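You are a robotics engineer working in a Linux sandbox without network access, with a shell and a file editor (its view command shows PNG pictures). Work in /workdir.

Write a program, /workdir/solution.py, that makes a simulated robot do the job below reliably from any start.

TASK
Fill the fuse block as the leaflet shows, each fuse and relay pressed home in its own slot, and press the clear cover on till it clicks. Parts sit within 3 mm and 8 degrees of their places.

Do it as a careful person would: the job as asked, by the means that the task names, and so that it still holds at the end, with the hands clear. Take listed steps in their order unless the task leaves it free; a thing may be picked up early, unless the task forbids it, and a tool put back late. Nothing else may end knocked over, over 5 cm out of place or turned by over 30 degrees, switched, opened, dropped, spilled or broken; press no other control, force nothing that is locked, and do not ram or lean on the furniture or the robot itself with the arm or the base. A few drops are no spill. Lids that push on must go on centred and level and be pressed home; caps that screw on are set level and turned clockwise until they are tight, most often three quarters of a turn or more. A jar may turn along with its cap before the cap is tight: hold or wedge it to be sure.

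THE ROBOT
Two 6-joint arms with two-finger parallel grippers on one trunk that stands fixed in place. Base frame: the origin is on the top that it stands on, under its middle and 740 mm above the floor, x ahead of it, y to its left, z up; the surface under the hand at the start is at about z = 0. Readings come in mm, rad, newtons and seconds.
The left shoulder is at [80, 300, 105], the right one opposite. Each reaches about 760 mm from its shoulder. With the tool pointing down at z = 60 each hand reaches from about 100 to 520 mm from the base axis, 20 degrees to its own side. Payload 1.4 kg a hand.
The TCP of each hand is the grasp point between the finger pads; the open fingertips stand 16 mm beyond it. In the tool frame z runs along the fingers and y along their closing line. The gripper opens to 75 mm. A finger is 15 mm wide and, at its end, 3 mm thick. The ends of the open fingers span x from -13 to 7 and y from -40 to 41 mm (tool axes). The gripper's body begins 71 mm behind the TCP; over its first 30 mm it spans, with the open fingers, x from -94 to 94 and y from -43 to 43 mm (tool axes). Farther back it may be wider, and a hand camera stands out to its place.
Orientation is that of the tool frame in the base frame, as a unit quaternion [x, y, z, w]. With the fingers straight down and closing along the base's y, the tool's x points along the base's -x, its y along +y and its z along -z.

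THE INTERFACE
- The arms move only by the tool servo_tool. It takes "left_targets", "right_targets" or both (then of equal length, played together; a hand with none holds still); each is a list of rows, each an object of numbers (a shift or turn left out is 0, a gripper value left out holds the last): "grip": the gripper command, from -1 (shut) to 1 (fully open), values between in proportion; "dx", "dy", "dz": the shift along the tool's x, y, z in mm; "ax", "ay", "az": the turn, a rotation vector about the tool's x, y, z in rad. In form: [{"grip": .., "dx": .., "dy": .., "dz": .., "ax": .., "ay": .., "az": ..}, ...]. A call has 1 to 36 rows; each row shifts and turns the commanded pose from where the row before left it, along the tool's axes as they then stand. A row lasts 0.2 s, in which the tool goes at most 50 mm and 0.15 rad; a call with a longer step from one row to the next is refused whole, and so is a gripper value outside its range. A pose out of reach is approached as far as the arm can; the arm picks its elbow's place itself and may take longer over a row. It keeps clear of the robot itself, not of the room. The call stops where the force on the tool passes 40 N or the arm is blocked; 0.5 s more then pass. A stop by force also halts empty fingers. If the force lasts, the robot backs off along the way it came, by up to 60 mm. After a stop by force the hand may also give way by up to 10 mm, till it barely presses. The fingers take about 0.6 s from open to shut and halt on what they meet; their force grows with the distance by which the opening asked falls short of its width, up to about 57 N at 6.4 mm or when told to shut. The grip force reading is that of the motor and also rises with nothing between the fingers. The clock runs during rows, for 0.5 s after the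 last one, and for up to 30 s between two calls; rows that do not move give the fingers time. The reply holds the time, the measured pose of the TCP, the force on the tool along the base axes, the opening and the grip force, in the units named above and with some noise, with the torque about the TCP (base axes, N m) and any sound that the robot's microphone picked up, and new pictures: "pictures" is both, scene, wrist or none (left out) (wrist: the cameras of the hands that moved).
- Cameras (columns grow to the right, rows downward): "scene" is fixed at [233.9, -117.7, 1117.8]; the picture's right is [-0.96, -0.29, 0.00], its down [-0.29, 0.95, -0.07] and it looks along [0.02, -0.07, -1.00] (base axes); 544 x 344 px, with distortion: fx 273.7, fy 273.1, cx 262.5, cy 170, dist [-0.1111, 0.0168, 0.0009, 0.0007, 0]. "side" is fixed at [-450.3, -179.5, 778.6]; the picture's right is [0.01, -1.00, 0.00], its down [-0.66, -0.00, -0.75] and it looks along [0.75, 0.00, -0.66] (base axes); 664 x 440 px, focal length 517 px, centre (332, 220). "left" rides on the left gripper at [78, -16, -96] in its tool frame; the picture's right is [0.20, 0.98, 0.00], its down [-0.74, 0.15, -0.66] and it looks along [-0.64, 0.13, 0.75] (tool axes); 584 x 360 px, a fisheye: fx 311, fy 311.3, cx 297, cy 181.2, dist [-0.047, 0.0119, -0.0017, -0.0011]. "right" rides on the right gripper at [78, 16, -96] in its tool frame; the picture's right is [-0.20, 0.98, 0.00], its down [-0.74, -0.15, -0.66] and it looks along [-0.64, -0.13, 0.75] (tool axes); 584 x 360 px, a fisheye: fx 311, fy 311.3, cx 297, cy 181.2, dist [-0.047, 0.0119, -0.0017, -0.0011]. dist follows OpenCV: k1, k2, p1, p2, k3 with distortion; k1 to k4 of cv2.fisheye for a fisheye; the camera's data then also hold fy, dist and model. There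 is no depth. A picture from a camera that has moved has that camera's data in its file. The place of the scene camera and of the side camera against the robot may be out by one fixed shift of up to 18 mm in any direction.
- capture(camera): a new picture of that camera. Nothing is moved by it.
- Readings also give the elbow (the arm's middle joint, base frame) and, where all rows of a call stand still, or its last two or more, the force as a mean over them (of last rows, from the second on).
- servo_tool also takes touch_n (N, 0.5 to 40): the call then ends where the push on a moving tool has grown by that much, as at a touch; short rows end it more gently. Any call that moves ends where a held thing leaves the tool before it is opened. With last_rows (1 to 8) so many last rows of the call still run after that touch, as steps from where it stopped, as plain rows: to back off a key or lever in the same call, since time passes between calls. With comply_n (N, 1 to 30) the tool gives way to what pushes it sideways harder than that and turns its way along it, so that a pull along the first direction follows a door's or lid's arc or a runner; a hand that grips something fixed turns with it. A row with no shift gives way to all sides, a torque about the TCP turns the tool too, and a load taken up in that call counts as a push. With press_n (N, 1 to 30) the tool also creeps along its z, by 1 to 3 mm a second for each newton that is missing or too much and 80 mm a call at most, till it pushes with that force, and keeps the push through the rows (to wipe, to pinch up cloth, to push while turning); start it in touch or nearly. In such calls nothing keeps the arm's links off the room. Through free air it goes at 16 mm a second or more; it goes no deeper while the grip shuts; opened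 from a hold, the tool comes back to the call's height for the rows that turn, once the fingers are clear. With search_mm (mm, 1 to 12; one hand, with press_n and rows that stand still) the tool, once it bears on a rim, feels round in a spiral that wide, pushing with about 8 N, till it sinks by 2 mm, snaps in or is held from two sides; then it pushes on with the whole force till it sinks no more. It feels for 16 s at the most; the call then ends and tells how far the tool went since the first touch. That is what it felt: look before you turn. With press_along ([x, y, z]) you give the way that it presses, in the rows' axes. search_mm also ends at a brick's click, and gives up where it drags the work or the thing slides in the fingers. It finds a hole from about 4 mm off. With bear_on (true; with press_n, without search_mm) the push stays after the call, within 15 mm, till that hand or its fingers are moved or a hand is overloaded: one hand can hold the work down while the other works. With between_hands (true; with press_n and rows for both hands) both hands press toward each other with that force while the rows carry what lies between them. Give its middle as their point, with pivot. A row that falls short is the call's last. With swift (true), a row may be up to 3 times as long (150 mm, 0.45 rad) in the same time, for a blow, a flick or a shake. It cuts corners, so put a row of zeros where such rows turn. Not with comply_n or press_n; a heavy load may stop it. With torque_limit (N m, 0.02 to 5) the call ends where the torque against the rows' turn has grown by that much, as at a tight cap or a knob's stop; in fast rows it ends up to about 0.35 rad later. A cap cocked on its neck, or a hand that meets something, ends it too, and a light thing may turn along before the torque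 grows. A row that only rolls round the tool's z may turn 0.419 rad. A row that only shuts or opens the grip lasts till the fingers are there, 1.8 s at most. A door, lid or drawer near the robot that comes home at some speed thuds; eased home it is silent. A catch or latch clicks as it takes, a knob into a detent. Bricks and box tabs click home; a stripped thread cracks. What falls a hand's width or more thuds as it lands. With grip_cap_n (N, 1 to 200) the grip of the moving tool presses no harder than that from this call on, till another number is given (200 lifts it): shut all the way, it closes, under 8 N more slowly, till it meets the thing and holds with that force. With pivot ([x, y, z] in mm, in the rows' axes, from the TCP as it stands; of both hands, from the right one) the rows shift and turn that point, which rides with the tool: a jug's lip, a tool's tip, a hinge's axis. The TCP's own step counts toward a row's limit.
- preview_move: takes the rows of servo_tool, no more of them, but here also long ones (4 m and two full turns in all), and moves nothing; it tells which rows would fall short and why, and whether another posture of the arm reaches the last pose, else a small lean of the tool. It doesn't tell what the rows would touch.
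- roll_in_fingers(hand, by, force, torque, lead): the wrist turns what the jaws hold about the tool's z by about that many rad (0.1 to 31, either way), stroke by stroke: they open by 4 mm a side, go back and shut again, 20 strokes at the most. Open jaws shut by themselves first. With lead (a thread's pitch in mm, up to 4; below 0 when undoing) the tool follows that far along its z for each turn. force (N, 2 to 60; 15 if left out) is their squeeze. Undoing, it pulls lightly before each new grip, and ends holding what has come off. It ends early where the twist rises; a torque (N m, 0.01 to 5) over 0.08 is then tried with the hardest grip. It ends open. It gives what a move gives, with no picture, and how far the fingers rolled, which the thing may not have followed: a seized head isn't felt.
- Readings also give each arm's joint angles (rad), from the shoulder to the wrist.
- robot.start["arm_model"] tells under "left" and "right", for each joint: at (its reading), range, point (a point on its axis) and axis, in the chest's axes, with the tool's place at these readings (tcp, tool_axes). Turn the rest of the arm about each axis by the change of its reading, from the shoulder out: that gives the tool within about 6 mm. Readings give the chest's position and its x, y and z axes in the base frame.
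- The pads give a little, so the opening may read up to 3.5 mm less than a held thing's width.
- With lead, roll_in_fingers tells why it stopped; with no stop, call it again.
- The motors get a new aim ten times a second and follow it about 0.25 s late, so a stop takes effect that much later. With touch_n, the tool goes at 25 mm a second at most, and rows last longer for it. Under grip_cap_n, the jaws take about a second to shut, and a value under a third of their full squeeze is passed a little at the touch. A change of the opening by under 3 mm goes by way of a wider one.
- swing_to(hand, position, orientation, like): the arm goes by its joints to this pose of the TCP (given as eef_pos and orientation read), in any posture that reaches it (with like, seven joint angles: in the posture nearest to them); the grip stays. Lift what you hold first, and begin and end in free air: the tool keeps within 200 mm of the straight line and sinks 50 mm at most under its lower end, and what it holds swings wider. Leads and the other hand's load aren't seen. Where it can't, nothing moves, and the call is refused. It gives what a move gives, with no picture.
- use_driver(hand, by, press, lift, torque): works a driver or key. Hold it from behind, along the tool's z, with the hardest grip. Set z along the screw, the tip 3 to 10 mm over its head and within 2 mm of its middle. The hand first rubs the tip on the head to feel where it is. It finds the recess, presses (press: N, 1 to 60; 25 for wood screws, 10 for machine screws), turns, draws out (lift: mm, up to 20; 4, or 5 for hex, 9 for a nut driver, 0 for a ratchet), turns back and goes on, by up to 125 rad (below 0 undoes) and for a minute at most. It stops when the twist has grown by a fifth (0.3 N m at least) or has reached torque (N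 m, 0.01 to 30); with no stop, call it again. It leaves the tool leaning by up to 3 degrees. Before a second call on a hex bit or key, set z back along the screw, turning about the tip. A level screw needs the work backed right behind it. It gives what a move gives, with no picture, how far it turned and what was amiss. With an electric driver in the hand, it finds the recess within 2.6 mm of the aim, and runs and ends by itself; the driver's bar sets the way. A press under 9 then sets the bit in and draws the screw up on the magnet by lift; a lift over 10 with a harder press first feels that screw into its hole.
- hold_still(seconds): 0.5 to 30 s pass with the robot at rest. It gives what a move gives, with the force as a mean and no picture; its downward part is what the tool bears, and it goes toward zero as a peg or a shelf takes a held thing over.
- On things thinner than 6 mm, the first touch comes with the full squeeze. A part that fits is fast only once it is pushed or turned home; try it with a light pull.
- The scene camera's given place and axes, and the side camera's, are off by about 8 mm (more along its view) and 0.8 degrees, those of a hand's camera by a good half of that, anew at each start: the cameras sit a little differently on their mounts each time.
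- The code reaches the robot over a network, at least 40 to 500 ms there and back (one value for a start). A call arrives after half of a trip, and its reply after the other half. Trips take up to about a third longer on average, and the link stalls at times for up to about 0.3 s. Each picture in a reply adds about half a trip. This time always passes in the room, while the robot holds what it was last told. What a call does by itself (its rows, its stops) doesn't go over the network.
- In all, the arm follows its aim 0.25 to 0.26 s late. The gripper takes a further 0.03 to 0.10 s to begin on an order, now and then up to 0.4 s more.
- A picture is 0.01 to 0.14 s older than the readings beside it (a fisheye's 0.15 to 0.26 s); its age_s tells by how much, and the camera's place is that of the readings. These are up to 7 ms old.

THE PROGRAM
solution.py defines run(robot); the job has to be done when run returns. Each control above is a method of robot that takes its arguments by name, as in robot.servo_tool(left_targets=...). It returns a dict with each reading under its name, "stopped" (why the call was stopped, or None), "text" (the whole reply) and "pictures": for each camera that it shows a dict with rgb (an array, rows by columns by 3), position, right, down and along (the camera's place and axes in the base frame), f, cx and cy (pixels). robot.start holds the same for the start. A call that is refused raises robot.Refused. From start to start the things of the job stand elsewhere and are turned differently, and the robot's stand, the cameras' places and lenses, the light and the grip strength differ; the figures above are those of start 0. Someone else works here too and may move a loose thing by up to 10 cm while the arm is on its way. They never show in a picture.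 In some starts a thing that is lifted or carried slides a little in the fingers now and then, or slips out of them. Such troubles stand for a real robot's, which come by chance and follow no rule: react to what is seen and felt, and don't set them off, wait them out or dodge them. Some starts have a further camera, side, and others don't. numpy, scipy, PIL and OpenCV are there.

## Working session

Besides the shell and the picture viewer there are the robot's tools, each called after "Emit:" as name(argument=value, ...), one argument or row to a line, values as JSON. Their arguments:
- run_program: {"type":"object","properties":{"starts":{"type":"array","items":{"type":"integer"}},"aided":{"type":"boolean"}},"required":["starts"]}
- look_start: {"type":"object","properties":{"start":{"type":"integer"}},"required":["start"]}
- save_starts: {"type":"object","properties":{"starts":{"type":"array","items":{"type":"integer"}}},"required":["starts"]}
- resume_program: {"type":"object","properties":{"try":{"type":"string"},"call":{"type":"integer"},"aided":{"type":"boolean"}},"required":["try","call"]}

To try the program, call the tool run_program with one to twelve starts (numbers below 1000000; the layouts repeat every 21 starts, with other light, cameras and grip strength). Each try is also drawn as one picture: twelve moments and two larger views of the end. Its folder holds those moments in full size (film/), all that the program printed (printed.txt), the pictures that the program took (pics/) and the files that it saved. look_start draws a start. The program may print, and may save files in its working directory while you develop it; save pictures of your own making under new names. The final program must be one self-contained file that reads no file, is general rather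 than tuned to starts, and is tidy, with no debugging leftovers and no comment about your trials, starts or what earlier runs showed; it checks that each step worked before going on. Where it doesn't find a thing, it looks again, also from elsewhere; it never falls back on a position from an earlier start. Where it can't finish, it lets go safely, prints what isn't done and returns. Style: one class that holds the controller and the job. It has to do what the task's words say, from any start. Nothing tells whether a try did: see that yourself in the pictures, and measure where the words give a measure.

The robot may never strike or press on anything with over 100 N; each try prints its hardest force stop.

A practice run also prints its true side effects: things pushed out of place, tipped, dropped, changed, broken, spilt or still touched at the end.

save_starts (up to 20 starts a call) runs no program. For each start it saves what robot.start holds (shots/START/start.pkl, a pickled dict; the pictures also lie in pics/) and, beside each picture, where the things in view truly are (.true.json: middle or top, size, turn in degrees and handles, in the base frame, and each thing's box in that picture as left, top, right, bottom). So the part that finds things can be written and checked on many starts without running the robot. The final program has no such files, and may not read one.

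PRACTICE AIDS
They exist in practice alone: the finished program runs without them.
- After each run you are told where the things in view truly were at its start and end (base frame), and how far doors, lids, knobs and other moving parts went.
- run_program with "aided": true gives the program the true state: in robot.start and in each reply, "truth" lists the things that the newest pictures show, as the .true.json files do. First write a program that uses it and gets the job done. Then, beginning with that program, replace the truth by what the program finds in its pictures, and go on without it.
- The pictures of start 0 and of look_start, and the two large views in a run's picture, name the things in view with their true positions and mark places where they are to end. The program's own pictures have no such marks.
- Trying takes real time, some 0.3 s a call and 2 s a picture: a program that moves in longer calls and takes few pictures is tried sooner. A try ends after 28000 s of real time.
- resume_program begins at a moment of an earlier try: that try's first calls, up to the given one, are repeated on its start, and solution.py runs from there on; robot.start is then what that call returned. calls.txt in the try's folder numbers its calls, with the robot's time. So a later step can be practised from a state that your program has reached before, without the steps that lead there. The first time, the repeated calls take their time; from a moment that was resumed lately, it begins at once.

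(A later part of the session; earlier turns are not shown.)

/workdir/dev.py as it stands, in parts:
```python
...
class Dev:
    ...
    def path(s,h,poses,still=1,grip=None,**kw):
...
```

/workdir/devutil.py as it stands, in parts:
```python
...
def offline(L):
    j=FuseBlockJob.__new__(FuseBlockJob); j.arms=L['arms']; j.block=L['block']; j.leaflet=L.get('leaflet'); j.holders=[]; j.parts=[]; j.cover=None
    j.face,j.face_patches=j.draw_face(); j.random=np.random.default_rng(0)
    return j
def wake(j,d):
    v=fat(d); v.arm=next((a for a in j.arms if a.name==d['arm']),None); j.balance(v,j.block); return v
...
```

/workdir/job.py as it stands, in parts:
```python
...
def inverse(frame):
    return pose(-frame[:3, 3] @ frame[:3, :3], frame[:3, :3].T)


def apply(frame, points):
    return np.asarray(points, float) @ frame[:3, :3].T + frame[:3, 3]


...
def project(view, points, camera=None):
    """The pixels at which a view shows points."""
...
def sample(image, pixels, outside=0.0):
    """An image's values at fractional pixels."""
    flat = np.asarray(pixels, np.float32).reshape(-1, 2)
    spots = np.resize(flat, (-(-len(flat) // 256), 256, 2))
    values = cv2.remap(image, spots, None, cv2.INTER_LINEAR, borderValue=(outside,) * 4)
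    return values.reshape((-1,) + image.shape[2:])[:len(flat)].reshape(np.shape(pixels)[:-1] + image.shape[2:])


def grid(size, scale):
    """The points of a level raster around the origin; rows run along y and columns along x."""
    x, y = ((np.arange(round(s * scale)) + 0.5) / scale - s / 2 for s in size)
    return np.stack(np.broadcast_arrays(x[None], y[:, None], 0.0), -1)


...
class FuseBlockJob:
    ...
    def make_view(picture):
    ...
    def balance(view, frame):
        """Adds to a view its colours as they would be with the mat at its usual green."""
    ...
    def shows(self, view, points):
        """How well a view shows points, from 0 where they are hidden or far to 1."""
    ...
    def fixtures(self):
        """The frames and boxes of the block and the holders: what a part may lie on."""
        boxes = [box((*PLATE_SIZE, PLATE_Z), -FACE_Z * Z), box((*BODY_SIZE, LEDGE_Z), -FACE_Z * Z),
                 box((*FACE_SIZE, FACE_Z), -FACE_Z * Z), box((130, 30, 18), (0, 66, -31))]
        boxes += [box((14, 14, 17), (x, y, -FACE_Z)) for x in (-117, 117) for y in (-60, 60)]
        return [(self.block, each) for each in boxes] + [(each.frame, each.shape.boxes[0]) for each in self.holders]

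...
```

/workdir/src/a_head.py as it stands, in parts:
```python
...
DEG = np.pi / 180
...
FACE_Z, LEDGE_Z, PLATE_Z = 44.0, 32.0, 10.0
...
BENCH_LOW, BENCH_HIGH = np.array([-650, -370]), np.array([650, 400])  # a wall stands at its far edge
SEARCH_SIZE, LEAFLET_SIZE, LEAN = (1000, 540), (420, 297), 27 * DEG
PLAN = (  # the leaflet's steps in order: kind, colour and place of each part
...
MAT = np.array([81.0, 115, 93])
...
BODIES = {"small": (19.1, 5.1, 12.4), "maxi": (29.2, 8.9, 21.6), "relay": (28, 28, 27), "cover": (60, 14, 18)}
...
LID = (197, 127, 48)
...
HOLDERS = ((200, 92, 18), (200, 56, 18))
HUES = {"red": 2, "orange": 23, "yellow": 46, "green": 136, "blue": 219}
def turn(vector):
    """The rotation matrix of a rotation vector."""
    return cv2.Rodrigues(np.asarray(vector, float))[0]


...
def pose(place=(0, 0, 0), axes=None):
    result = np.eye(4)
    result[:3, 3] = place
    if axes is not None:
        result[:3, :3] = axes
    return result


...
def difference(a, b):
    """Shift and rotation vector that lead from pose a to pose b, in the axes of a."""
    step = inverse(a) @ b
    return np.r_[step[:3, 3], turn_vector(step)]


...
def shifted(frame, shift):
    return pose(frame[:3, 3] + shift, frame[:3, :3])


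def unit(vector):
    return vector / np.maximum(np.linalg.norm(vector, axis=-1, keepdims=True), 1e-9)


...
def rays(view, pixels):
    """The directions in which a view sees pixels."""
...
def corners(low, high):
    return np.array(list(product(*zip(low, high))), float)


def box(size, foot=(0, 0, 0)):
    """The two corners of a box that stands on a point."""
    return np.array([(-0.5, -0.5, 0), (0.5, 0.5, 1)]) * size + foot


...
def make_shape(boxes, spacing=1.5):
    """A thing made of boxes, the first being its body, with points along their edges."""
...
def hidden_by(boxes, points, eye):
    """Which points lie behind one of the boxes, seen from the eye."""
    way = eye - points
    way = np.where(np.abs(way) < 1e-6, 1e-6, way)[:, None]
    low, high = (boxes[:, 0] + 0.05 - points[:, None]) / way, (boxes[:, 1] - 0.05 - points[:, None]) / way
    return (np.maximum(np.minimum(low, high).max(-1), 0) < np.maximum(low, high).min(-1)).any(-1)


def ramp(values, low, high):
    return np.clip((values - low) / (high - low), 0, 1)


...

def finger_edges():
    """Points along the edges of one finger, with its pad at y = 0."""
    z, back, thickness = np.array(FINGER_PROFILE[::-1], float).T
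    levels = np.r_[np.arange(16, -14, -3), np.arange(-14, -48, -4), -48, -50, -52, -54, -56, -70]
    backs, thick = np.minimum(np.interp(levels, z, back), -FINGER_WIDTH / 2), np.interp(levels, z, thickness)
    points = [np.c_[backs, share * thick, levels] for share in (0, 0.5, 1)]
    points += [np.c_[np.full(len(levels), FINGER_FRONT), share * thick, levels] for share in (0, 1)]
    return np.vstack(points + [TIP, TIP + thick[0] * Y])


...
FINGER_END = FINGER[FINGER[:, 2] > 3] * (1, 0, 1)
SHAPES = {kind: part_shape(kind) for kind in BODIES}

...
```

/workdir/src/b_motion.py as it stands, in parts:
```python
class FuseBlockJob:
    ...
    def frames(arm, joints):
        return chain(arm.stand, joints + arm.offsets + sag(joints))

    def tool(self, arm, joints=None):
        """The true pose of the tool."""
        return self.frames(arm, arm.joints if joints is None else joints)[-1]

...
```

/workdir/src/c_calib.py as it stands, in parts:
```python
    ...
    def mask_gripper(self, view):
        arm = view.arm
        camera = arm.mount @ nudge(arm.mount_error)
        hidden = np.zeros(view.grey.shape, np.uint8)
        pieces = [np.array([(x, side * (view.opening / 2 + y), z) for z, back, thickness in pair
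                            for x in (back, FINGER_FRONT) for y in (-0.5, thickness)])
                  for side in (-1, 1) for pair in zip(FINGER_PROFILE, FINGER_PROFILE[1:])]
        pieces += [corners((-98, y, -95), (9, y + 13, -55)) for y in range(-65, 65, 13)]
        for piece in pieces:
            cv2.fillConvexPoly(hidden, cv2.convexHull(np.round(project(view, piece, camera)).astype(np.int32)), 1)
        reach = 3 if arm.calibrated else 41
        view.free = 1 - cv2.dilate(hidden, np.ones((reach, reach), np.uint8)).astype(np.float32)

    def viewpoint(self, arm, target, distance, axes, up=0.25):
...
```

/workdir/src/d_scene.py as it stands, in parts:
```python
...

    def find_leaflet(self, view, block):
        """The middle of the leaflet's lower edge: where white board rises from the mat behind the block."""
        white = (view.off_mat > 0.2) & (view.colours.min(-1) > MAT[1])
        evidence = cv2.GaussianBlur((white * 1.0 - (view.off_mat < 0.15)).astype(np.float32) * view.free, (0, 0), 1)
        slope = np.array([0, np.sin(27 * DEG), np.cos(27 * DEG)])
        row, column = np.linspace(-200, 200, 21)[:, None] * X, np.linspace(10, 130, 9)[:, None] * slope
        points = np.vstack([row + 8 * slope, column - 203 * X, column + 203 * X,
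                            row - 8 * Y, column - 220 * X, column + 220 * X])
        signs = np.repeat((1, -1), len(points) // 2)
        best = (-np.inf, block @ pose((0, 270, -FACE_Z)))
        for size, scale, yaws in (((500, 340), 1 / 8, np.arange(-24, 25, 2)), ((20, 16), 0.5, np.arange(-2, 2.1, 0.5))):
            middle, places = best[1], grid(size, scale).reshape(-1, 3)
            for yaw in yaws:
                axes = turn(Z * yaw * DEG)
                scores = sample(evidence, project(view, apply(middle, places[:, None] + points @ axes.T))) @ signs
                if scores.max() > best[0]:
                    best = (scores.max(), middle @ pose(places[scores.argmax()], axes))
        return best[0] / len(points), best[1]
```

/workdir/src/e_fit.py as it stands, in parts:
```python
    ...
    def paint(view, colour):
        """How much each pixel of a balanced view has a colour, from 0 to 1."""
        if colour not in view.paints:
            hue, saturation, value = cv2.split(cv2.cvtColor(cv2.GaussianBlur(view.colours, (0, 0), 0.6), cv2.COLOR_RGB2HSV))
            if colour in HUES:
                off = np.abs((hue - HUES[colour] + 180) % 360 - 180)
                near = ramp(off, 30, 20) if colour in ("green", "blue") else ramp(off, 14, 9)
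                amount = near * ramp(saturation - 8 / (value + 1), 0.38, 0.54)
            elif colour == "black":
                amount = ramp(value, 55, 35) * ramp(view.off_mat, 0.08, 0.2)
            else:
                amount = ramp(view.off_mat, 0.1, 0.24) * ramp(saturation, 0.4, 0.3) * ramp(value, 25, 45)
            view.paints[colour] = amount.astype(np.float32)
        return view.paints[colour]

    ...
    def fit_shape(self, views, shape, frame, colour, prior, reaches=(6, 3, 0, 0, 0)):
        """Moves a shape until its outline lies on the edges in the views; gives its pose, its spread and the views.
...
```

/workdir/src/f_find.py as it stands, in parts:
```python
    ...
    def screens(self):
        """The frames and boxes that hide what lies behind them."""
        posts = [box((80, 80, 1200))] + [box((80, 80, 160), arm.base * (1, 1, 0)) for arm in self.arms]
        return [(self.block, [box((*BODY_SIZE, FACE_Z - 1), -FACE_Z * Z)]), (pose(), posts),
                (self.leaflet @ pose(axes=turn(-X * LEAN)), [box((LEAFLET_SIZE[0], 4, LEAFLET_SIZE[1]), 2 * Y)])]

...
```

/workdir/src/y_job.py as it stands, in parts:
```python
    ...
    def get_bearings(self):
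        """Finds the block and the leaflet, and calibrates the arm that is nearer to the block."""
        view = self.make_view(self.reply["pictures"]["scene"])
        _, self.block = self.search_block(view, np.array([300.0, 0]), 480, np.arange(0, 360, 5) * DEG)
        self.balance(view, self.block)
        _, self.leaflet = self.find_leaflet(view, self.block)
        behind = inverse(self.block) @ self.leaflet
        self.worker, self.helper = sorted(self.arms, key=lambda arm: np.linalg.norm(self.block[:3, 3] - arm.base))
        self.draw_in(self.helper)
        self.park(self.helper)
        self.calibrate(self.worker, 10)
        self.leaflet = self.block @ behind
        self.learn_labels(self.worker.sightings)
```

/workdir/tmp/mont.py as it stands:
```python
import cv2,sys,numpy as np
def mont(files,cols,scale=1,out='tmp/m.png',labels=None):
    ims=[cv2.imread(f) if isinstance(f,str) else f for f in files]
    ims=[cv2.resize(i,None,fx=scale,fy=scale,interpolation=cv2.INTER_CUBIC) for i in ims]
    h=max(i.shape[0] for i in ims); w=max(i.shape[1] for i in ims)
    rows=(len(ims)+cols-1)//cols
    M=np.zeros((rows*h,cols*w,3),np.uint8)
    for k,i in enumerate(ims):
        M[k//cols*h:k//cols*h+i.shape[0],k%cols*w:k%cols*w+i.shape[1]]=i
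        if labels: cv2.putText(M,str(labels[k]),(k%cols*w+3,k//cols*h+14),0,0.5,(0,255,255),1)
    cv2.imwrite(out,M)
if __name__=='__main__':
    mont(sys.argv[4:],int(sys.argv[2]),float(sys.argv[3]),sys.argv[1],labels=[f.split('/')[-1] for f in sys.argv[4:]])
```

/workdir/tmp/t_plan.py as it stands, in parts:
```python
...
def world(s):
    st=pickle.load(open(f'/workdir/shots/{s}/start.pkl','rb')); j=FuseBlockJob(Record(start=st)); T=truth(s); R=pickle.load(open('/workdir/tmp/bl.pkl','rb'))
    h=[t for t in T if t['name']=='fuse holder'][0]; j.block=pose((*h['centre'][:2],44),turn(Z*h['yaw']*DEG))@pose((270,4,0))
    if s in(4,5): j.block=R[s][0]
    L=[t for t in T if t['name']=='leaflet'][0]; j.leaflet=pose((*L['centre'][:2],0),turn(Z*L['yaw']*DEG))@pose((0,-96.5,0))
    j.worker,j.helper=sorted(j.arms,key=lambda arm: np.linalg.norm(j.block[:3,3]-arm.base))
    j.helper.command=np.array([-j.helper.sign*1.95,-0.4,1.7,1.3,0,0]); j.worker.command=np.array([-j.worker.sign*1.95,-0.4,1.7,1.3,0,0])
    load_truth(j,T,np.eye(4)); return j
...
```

```bash
cd /workdir; for d in $(ls -d runs/* | tail -5); do echo $d; grep -v scan.0 $d/out.txt | tr '\n' ';'; echo; tail -n 3 $d/printed.txt; done
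```

```text
runs/031_start12
layout 12 18:37:55;calibrated 66 124 7;scanned 18 125 232 8;done 16 230 96 427 15 18:45:02;
runs/031_start15
layout 15 18:38:27;calibrated 71 127 7;scanned 16 117 207 8;done 12 195 80 347 14 18:44:14;
runs/031_start19
layout 19 18:37:54;calibrated 66 130 8;scanned 18 138 256 9;done 13 224 89 422 15 18:44:56;
runs/031_start2
layout 2 18:37:55;calibrated 79 146 7;scanned 18 148 271 9;done 14 241 94 449 15 18:45:24;
runs/031_start4
layout 4 18:37:58;calibrated 80 147 7;scanned 17 133 246 9;done 14 214 89 407 15 18:44:45;
```

```bash
cd /workdir; cat > tmp/data.py <<'EOF'
import sys; sys.path[:0]=['/workdir','/workdir/tmp']
from t_plan import *
from mont import mont
def load(s,run='031'):
    L=pickle.load(open(f'/workdir/runs/{run}_start{s}/log.pkl','rb')); j=offline(L); j.face=L['face']; j.face_patches=L['patches']
    j.worker=next(a for a in j.arms if a.name==L['worker']); j.helper=next(a for a in j.arms if a.name!=L['worker']); j.trace=lambda *a: None
    views=[wake(j,d) for d in L['views']]; close=[(k,wake(j,d)) for k,d in L['close']]
    w=world(L['layout']); M=j.block@inverse(w.block)
    for p in w.parts+[w.cover]+w.holders: p.frame=M@p.frame
    w.leaflet=M@w.leaflet; j.scene=j.make_view(L['scene']); j.balance(j.scene,j.block)
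    return j,views,close,w
if __name__=='__main__':
    ims=[];labs=[]
    for s in (2,4,12,19,15):
        j,views,close,w=load(s); P=w.parts+[w.cover]
        for k,v in close:
            p=P[k]
            if p.kind=='cover': continue
            c=project(v,apply(p.frame,p.shape.middle)).round().astype(int); h=56
            im=cv2.copyMakeBorder(np.clip(v.colours,0,255).astype(np.uint8)[:,:,::-1],200,200,200,200,0)[c[1]+200-h:c[1]+200+h,c[0]+200-h:c[0]+200+h]
            ims.append(cv2.resize(im[::-1,::-1],(140,140),interpolation=cv2.INTER_CUBIC)); labs.append('%d.%d'%(s,k))
    mont(ims,10,1,'/workdir/tmp/m.png',labs)
EOF
python3 tmp/data.py
```

```text
(no output)
```

View /workdir/tmp/m.png

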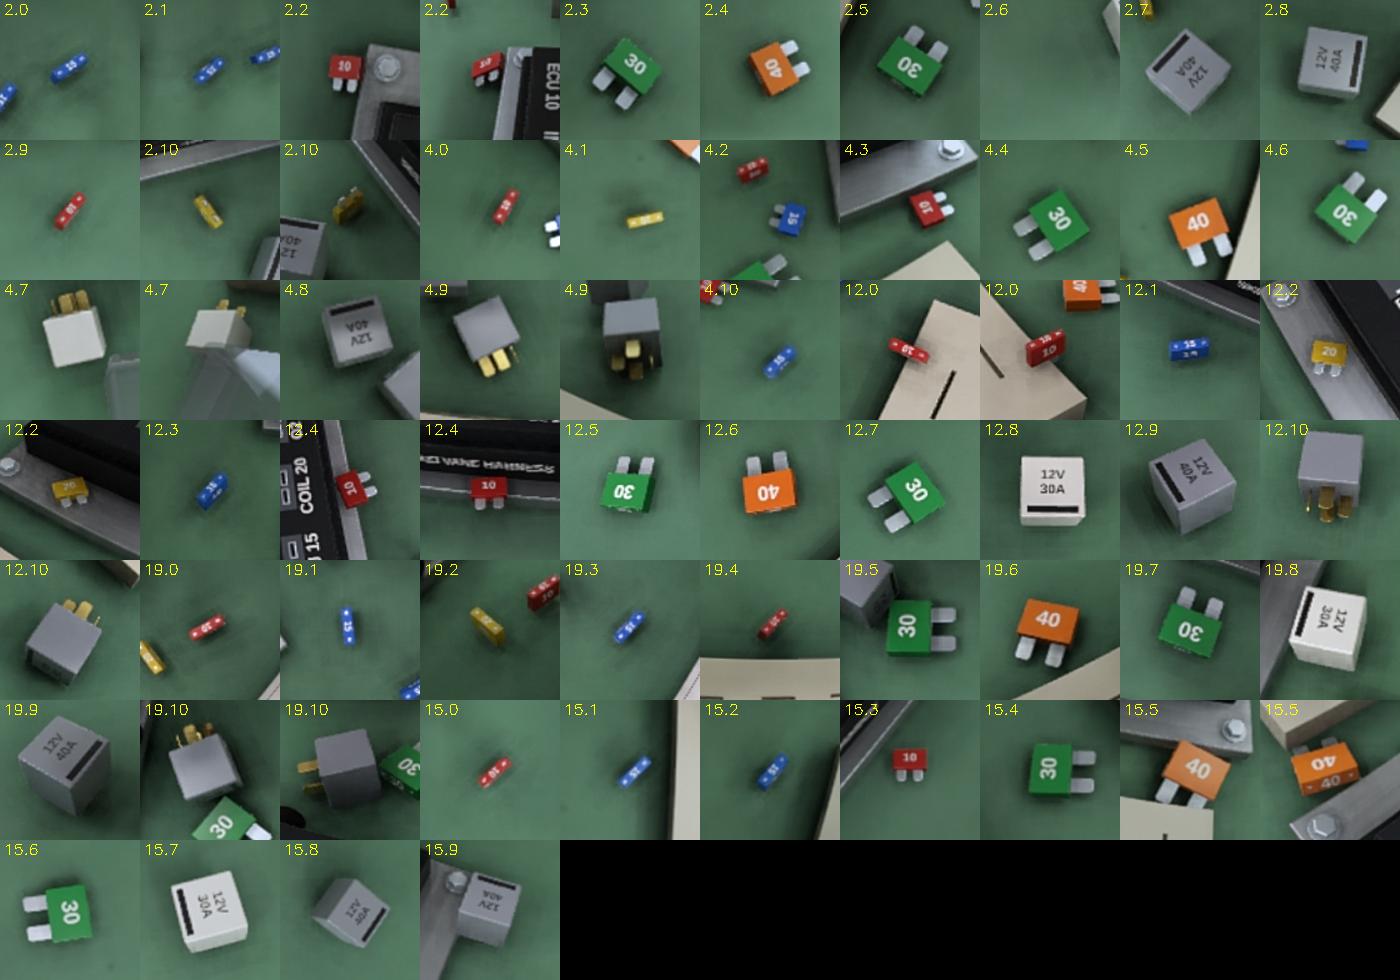

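```bash
cd /workdir; cat > tmp/t_ev.py <<'EOF'
from data import *
s=int(sys.argv[1]); j,views,close,w=load(s)
rows=[]
for z in (18,):
    pts=apply(j.block,grid((1000,600),1.3).reshape(-1,3))*(1,1,0)+z*Z; tot=0;W=1e-6
    for v in views:
        wt=j.shows(v,pts)**3; tot=tot+wt[:,None]*sample(v.colours,project(v,pts)); W=W+wt
    rows.append((tot/W[:,None]).reshape(780,1300,3)[::-1,:,::-1])
cv2.imwrite('/workdir/tmp/m.png',np.clip(np.vstack(rows),0,255).astype(np.uint8))
p=[p for p in w.parts if p.colour=='white'][0]; c=apply(p.frame,p.shape.middle)
print([(round(float(j.shows(v,c[None])[0]),1),int(sample(v.colours,project(v,c[None]))[0,0]),np.linalg.norm((j.tool(v.arm,v.joints)[:3,3]-c)).round()) for v in views+[v for k,v in close]])
EOF
cd tmp; python3 t_ev.py 2
```

```text
[(0.9, 120, np.float64(278.0)), (0.0, 0, np.float64(267.0)), (0.0, 18, np.float64(309.0)), (0.0, 0, np.float64(273.0)), (0.0, 0, np.float64(320.0)), (0.0, 0, np.float64(201.0)), (0.0, 0, np.float64(257.0)), (0.0, 0, np.float64(329.0)), (0.0, 0, np.float64(244.0)), (0.0, 0, np.float64(284.0)), (0.0, 0, np.float64(252.0)), (0.0, 0, np.float64(666.0)), (0.8, 152, np.float64(332.0)), (0.0, 0, np.float64(653.0)), (0.2, 93, np.float64(377.0)), (0.8, 172, np.float64(255.0)), (0.0, 0, np.float64(677.0)), (0.0, 0, np.float64(481.0)), (0.0, 0, np.float64(505.0)), (0.0, 0, np.float64(467.0)), (0.0, 0, np.float64(366.0)), (0.0, 0, np.float64(321.0)), (0.0, 0, np.float64(574.0)), (0.0, 0, np.float64(652.0)), (0.0, 0, np.float64(530.0)), (1.0, 73, np.float64(79.0)), (0.8, 81, np.float64(246.0)), (0.7, 75, np.float64(262.0)), (0.2, 85, np.float64(415.0)), (0.6, 88, np.float64(290.0)), (0.0, 0, np.float64(254.0)), (0.0, 0, np.float64(343.0))]
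```

View /workdir/tmp/m.png

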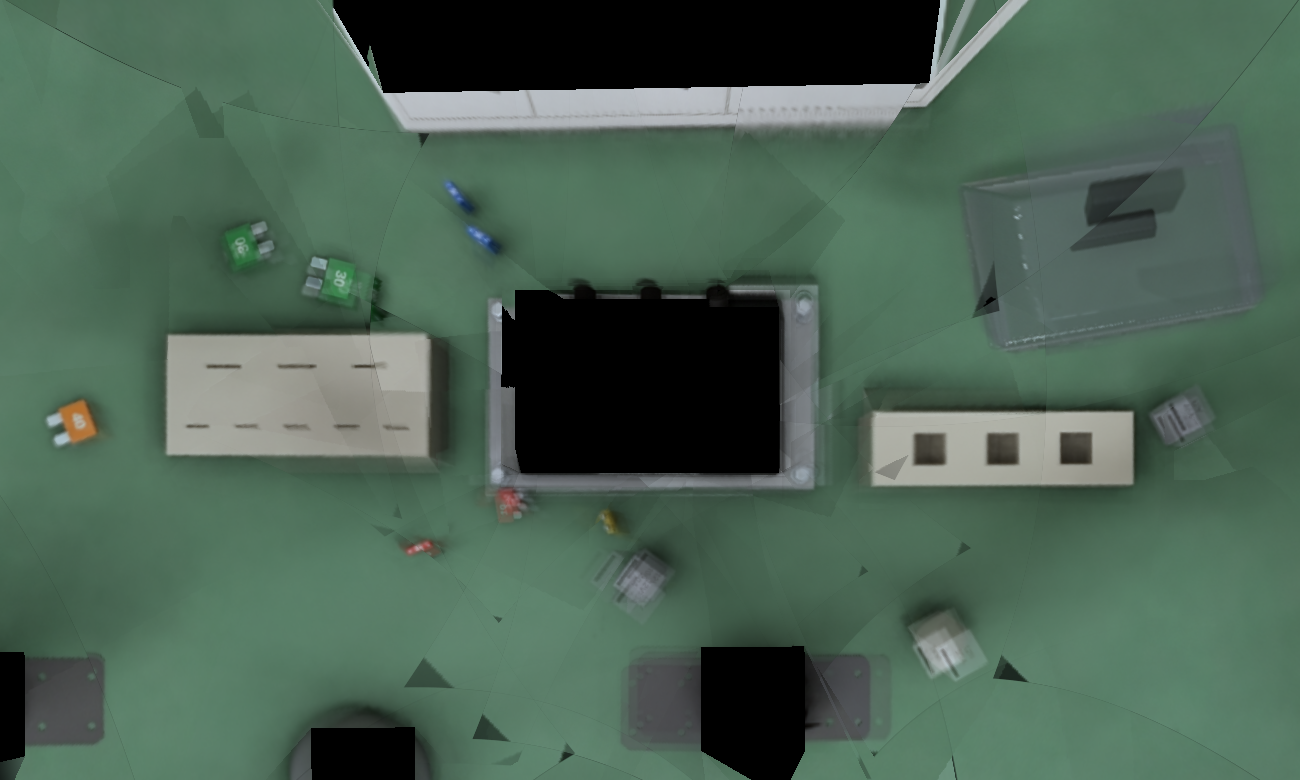

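```bash
cd /workdir/tmp; cat > t_mask.py <<'EOF'
from data import *
j,views,close,w=load(2); ims=[]
for v in (views[12],views[15]):
    im=np.clip(v.colours,0,255).astype(np.uint8)[:,:,::-1].copy(); cs,_=cv2.findContours((v.free<.5).astype(np.uint8),cv2.RETR_LIST,cv2.CHAIN_APPROX_NONE); cv2.drawContours(im,cs,-1,(0,0,255),1); ims.append(im)
cv2.imwrite('m.png',np.hstack(ims))
EOF
python3 t_mask.py
```

```text
(no output)
```

View /workdir/tmp/m.png

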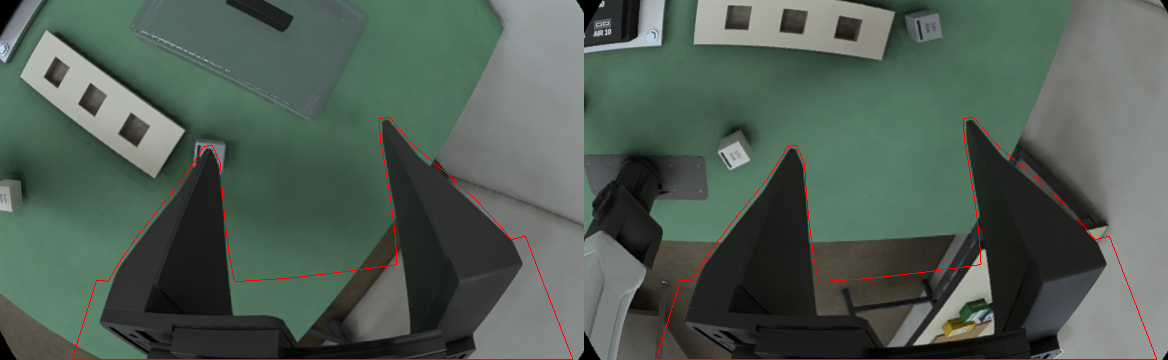

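```bash
cd /workdir
python3 - <<'EOF'
s=open('/workdir/src/a_head.py').read()
s=s.replace("""    return (np.maximum(np.minimum(low, high).max(-1), 0) < np.maximum(low, high).min(-1)).any(-1)""",
"""    return (np.maximum(np.minimum(low, high).max(-1), 0) < np.minimum(np.maximum(low, high).min(-1), 1)).any(-1)""")
s=s.replace("SEARCH_SIZE, LEAFLET_SIZE, LEAN = (1000, 540), (420, 297), 27 * DEG","SEARCH_SIZE, BENCH_SIZE, CELL = (1000, 540), (1200, 690), 3\nLEAFLET_SIZE, LEAN = (420, 297), 27 * DEG")
s=s.replace('''def finger_edges():''','''def box_orientations(step=10 * DEG):
    """Axes in which a box can lie, evenly spread: first those flat on a face, then all others."""
    flat = [turn(Z * yaw) @ turn(axis * np.pi / 2) for axis in (0 * X, X, Y) for yaw in np.arange(0, np.pi, step / 2)]
    spread = Rotation.random(round(8 * np.pi ** 2 / step ** 3), random_state=0)
    return np.vstack([flat, spread[np.abs(spread.as_quat()).argmax(1) == 3].as_matrix()]), len(flat)


def finger_edges():''')
s=s.replace("SHAPES = {kind","ORIENTATIONS, FLAT_COUNT = box_orientations()\nSHAPES = {kind")
open('/workdir/src/a_head.py','w').write(s)
s=open('/workdir/src/c_calib.py').read()
s=s.replace("""        view.free = 1 - cv2.dilate(hidden, np.ones((reach, reach), np.uint8)).astype(np.float32)
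""","""        lit = cv2.circle(np.zeros_like(hidden), np.round(view.centre).astype(int), round(view.focal[0]), 1, -1)
        view.free = (lit > cv2.dilate(hidden, np.ones((reach, reach), np.uint8))).astype(np.float32)
""")
open('/workdir/src/c_calib.py','w').write(s)
s=open('/workdir/src/d_scene.py').read()
s=s[:s.index("    def find_leaflet")]+'''    def find_leaflet(self, views, middle, stages):
        """The middle of the leaflet's lower edge: where white board rises from the mat.

        Each stage gives the size of the area to search, the step and the turns to try.
        """
        images = [cv2.GaussianBlur(((view.off_mat > 0.2) * (view.colours.min(-1) > MAT[1]) * np.float32(1)
                                    - (view.off_mat < 0.15)) * view.free, (0, 0), 1) for view in views]
        slope, half = np.array([0, np.sin(LEAN), np.cos(LEAN)]), LEAFLET_SIZE[0] / 2
        row, column = np.linspace(-200, 200, 21)[:, None] * X, np.linspace(10, 130, 9)[:, None] * slope
        for size, step, yaws in stages:
            points = np.vstack([row + step * slope, column - (half - step) * X, column + (half - step) * X,
                                row - step * Y, column - (half + step) * X, column + (half + step) * X])
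            signs, places, options = np.repeat((1, -1), len(points) // 2), grid(size, 1 / step).reshape(-1, 3), []
            for yaw in yaws:
                spots = apply(middle, places[:, None] + points @ turn(Z * yaw * DEG).T)
                scores = sum(sample(image, project(view, spots)) @ signs for view, image in zip(views, images))
                options.append((scores.max(), yaw, places[scores.argmax()]))
            _, yaw, place = max(options, key=lambda option: option[0])
            middle = middle @ pose(place, turn(Z * yaw * DEG))
        return middle

'''
open('/workdir/src/d_scene.py','w').write(s)
s=open('/workdir/src/y_job.py').read()
s=s.replace("_, self.leaflet = self.find_leaflet(view, self.block)","self.leaflet = self.find_leaflet([view], self.block @ pose((0, 270, -FACE_Z)),\n                                         [((500, 340), 8, range(-24, 25, 2)), ((24, 24), 4, range(-2, 3))])")
open('/workdir/src/y_job.py','w').write(s)
EOF
cat >> src/f_find.py <<'EOF'
    def rule_out(self, views, things):
        """Marks in each view the pixels that known things, given as frames and boxes, do not account for."""
        for view in views:
            size, eye = np.array(view.grey.shape[::-1]), view.pose[:3, 3]
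            ends = eye + 1500 * rays(view, grid(size, 1 / 3)[..., :2] + (size - 1) / 2)
            covered = np.zeros(ends.shape[:2], np.float32)
            for frame, boxes in things:
                local = inverse(frame)
                covered += hidden_by(np.array(boxes), apply(local, ends).reshape(-1, 3), apply(local, eye)).reshape(covered.shape)
            view.open = view.free * (cv2.resize(covered, size) < 0.1)

    def surroundings(self, view):
        """The frames and boxes of all that is known and could be taken for a relay in a view."""
        things = self.screens() + [(frame, [each + ((-2, -2, 0), (2, 2, 1))]) for frame, each in self.fixtures()]
        things += [(pose(), [box((76, 206, 8), arm.base * (1, 1, 0)) for arm in self.arms] + [box((110, 110, 60))]),
                   (self.frames(view.arm, view.joints)[1], [box((110, 110, 340), -40 * Z)]),
                   (self.leaflet, [box((LEAFLET_SIZE[0], 180, 6), 90 * Y)])]
        return things + ([(self.cover.frame, self.cover.shape.boxes + ((-3, -3, 0), (3, 3, 3)))] if self.cover else [])

    def evidence(self, views, colours, height):
        """For each colour, a map of the bench: how well the views agree that it is there at a height."""
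        points = apply(self.block, grid(BENCH_SIZE, 1 / CELL)) * (1, 1, 0) + height * Z
        totals, weights = np.zeros((len(colours), points[..., 0].size), np.float32), 0.15
        for view in views:
            weight = self.shows(view, points.reshape(-1, 3)).astype(np.float32)
            chosen = np.flatnonzero(weight)
            pixels = project(view, points.reshape(-1, 3)[chosen])
            for total, colour in zip(totals, colours):
                paint = self.paint(view, colour)
                total[chosen] += weight[chosen] * sample(cv2.dilate(paint, None) if colour in HUES else paint, pixels) * sample(view.open, pixels)
            weight[chosen] *= sample(view.open, pixels)
            weights = weights + weight
        return (totals / weights).reshape(-1, *points.shape[:2])

    def find_patches(self, evidence, size, gap, count, least):
        """The scores and level poses of the best rectangles in a map that are clear a gap away from their rim."""
        points = grid((2 * CELL * int(max(size) * 0.72 / CELL + gap / CELL + 6) + CELL,) * 2, 1 / CELL)
        yaws = np.arange(0, np.pi, 6 / max(size)) if size[0] != size[1] else [0]
        scores = []
        for yaw in yaws:
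            beyond = (np.abs(points @ turn(Z * yaw))[..., :2] - np.array(size) / 2).max(-1)
            inside, ring = ramp(beyond, CELL / 2, -CELL / 2), (beyond > gap) & (beyond < gap + 12)
            scores.append(cv2.filter2D(evidence, -1, inside / inside.sum() - ring / ring.sum()))
        best, scores, found = np.argmax(scores, 0), np.max(scores, 0), []
        places = grid(BENCH_SIZE, 1 / CELL) - FACE_Z * Z
        while len(found) < count and scores.max() > least:
            at = np.unravel_index(scores.argmax(), scores.shape)
            found.append((scores[at], self.block @ pose(places[at], turn(Z * yaws[best[at]]))))
            scores[np.linalg.norm(places - places[at], axis=-1) < max(size) + 8] = 0
        return found

    def best_views(self, views, points, count):
        """The views that show points best, from different sides."""
        middle, chosen = np.mean(points, 0), []
        sights = np.array([view.pose[:3, 3] - middle for view in views]).reshape(-1, 3)
        worth = np.array([self.shows(view, points).mean() ** 2 for view in views]) / np.linalg.norm(sights, axis=1) ** 2
        while len(chosen) < count and worth.max(initial=0) > 1e-7:
            chosen.append(views[worth.argmax()])
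            worth *= np.minimum(np.linalg.norm(unit(sights) - unit(sights[worth.argmax()]), axis=1) / 0.6, 1) ** 2
        return chosen[::-1]

    def fit_level(self, views, shape, frame, colour, reaches):
        """Fits a shape that stands level on the table to views."""
        def prior(new):
            return np.r_[new[2, :2] / 0.004, (new[2, 3] - frame[2, 3]) / 0.5]

        return self.fit_shape(views, shape, frame, colour, prior, reaches)[0]

    def find_furnishings(self, views):
        """Finds the leaflet, the cover and the holders."""
        self.leaflet = self.find_leaflet(views, self.leaflet, [((160, 130), 8, range(-8, 9, 2)), ((24, 24), 3, np.arange(-2, 2.1, 0.5))])
        self.cover, self.holders = None, []
        for view in views:
            self.rule_out([view], self.surroundings(view))
        for _, frame in self.find_patches(self.evidence(views, ["black"], LID[2] + 12)[0], BODIES["cover"][:2], 8, 1, 0.4):
            self.cover = self.make_part("cover", "black", shifted(frame, LID[2] * Z))
            self.cover.frame = self.fit_level(self.best_views(views, frame[None, :3, 3] + 70 * Z, 2), self.cover.shape,
                                              self.cover.frame, "black", (8, 5, 3, 0, 0))
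        cream = self.evidence(views, ["cream"], HOLDERS[0][2])[0]
        for size in HOLDERS:
            for _, frame in self.find_patches(cream, size[:2], 2, 1, 0.55):
                shape = make_shape([box(size)], 6)
                frame = self.fit_level(self.best_views(views, apply(frame, shape.corners[1::2]), 3), shape, frame, "cream", (8, 5, 3, 0, 0))
                self.holders.append(Record(frame=frame, shape=shape))
                local = apply(inverse(frame) @ self.block, grid(BENCH_SIZE, 1 / CELL))[..., :2]
                cream[(np.abs(local) < np.array(size[:2]) / 2 + 6).all(-1)] = 0

    @staticmethod
    def make_part(kind, colour, frame):
        return Record(kind=kind, colour=colour, shape=SHAPES[kind], frame=frame, sure=False, home=False, carried=False, views=[])

EOF
python3 - <<'EOF'
s=open('/workdir/src/e_fit.py').read()
s=s.replace("""            else:
                amount = ramp(view.off_mat, 0.1, 0.24) * ramp(saturation, 0.4, 0.3) * ramp(value, 25, 45)
""","""            elif colour == "cream":
                amount = ramp(view.colours[..., 0] / (view.colours[..., 2] + 4), 1.03, 1.12) * ramp(saturation, 0.55, 0.45) * ramp(value, 30, 50)
            else:
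                amount = ramp(view.off_mat, 0.1, 0.24) * ramp(saturation, 0.4, 0.3) * ramp(value, 25, 45)
""")
open('/workdir/src/e_fit.py','w').write(s)
s=open('/workdir/tmp/data.py').read()
s=s.replace("    w=world(L","    for v in views+[v for k,v in close]: j.mask_gripper(v)\n    w=world(L")
open('/workdir/tmp/data.py','w').write(s)
EOF
sh build.sh; cat > tmp/t_find.py <<'EOF'
from data import *
rows=[]
for s in map(int,sys.argv[1:]):
    j,views,close,w=load(s); t0=time.time(); l0=j.leaflet
    j.find_furnishings(views); d=lambda a,b: np.r_[difference(a,b)[:3],(difference(a,b)[5]/DEG+90)%180-90].round(1)
    print(s,'%.1fs'%(time.time()-t0),'leaf',d(w.leaflet,l0),d(w.leaflet,j.leaflet),'cover',j.cover and d(w.cover.frame,j.cover.frame),'holders',[d(min(w.holders,key=lambda g:np.linalg.norm(g.frame[:3,3]-h.frame[:3,3])).frame,h.frame) for h in j.holders])
    for v in views: j.rule_out([v],j.surroundings(v))
    g=j.evidence(views,['grey'],22)[0]; c=np.max([j.evidence(views,list(HUES),z) for z in (3,12,22)],0)
    cols=np.array([(0,0,255),(0,128,255),(0,255,255),(0,255,0),(255,80,0)],float)
    rows.append(np.clip(g[...,None]*200+np.tensordot(c,cols,(0,0)),0,255).astype(np.uint8)[::-1]); print(time.time()-t0)
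mont(rows,3,1.1,'m.png')
EOF
cd tmp; python3 t_find.py 2 4 12 15 19
```

```text
2 2.9s leaf [-3.6  7.5  0.   0. ] [-1.1  1.   0.   0. ] cover [-0.4 -1.1 -1.2 -0.3] holders []
5.453822135925293
4 2.9s leaf [-6.  -4.5  0.   0.5] [-3.5 -7.9  0.   0.5] cover [ 4.7  6.2 -0.7  0.8] holders []
5.522358179092407
12 2.8s leaf [ 2.  -0.5  0.  -0.5] [-0.5  1.   0.   0. ] cover [-1.5  1.6 -0.7 -2. ] holders [array([-1. , -1.2,  0.1, -0.1]), array([ 1.2, -1.4, -0.2,  0.2])]
5.410001039505005
15 2.7s leaf [ 2.4  4.1  0.  -0.5] [-0.1  0.6  0.  -0.5] cover [-1.4 -0.9 -0.8  0.3] holders []
5.144944190979004
19 2.9s leaf [-2.8  0.2  0.   0.5] [-0.3  1.8  0.   1. ] cover [ 2.9 -1.  -1.2  2. ] holders []
5.539646148681641
```

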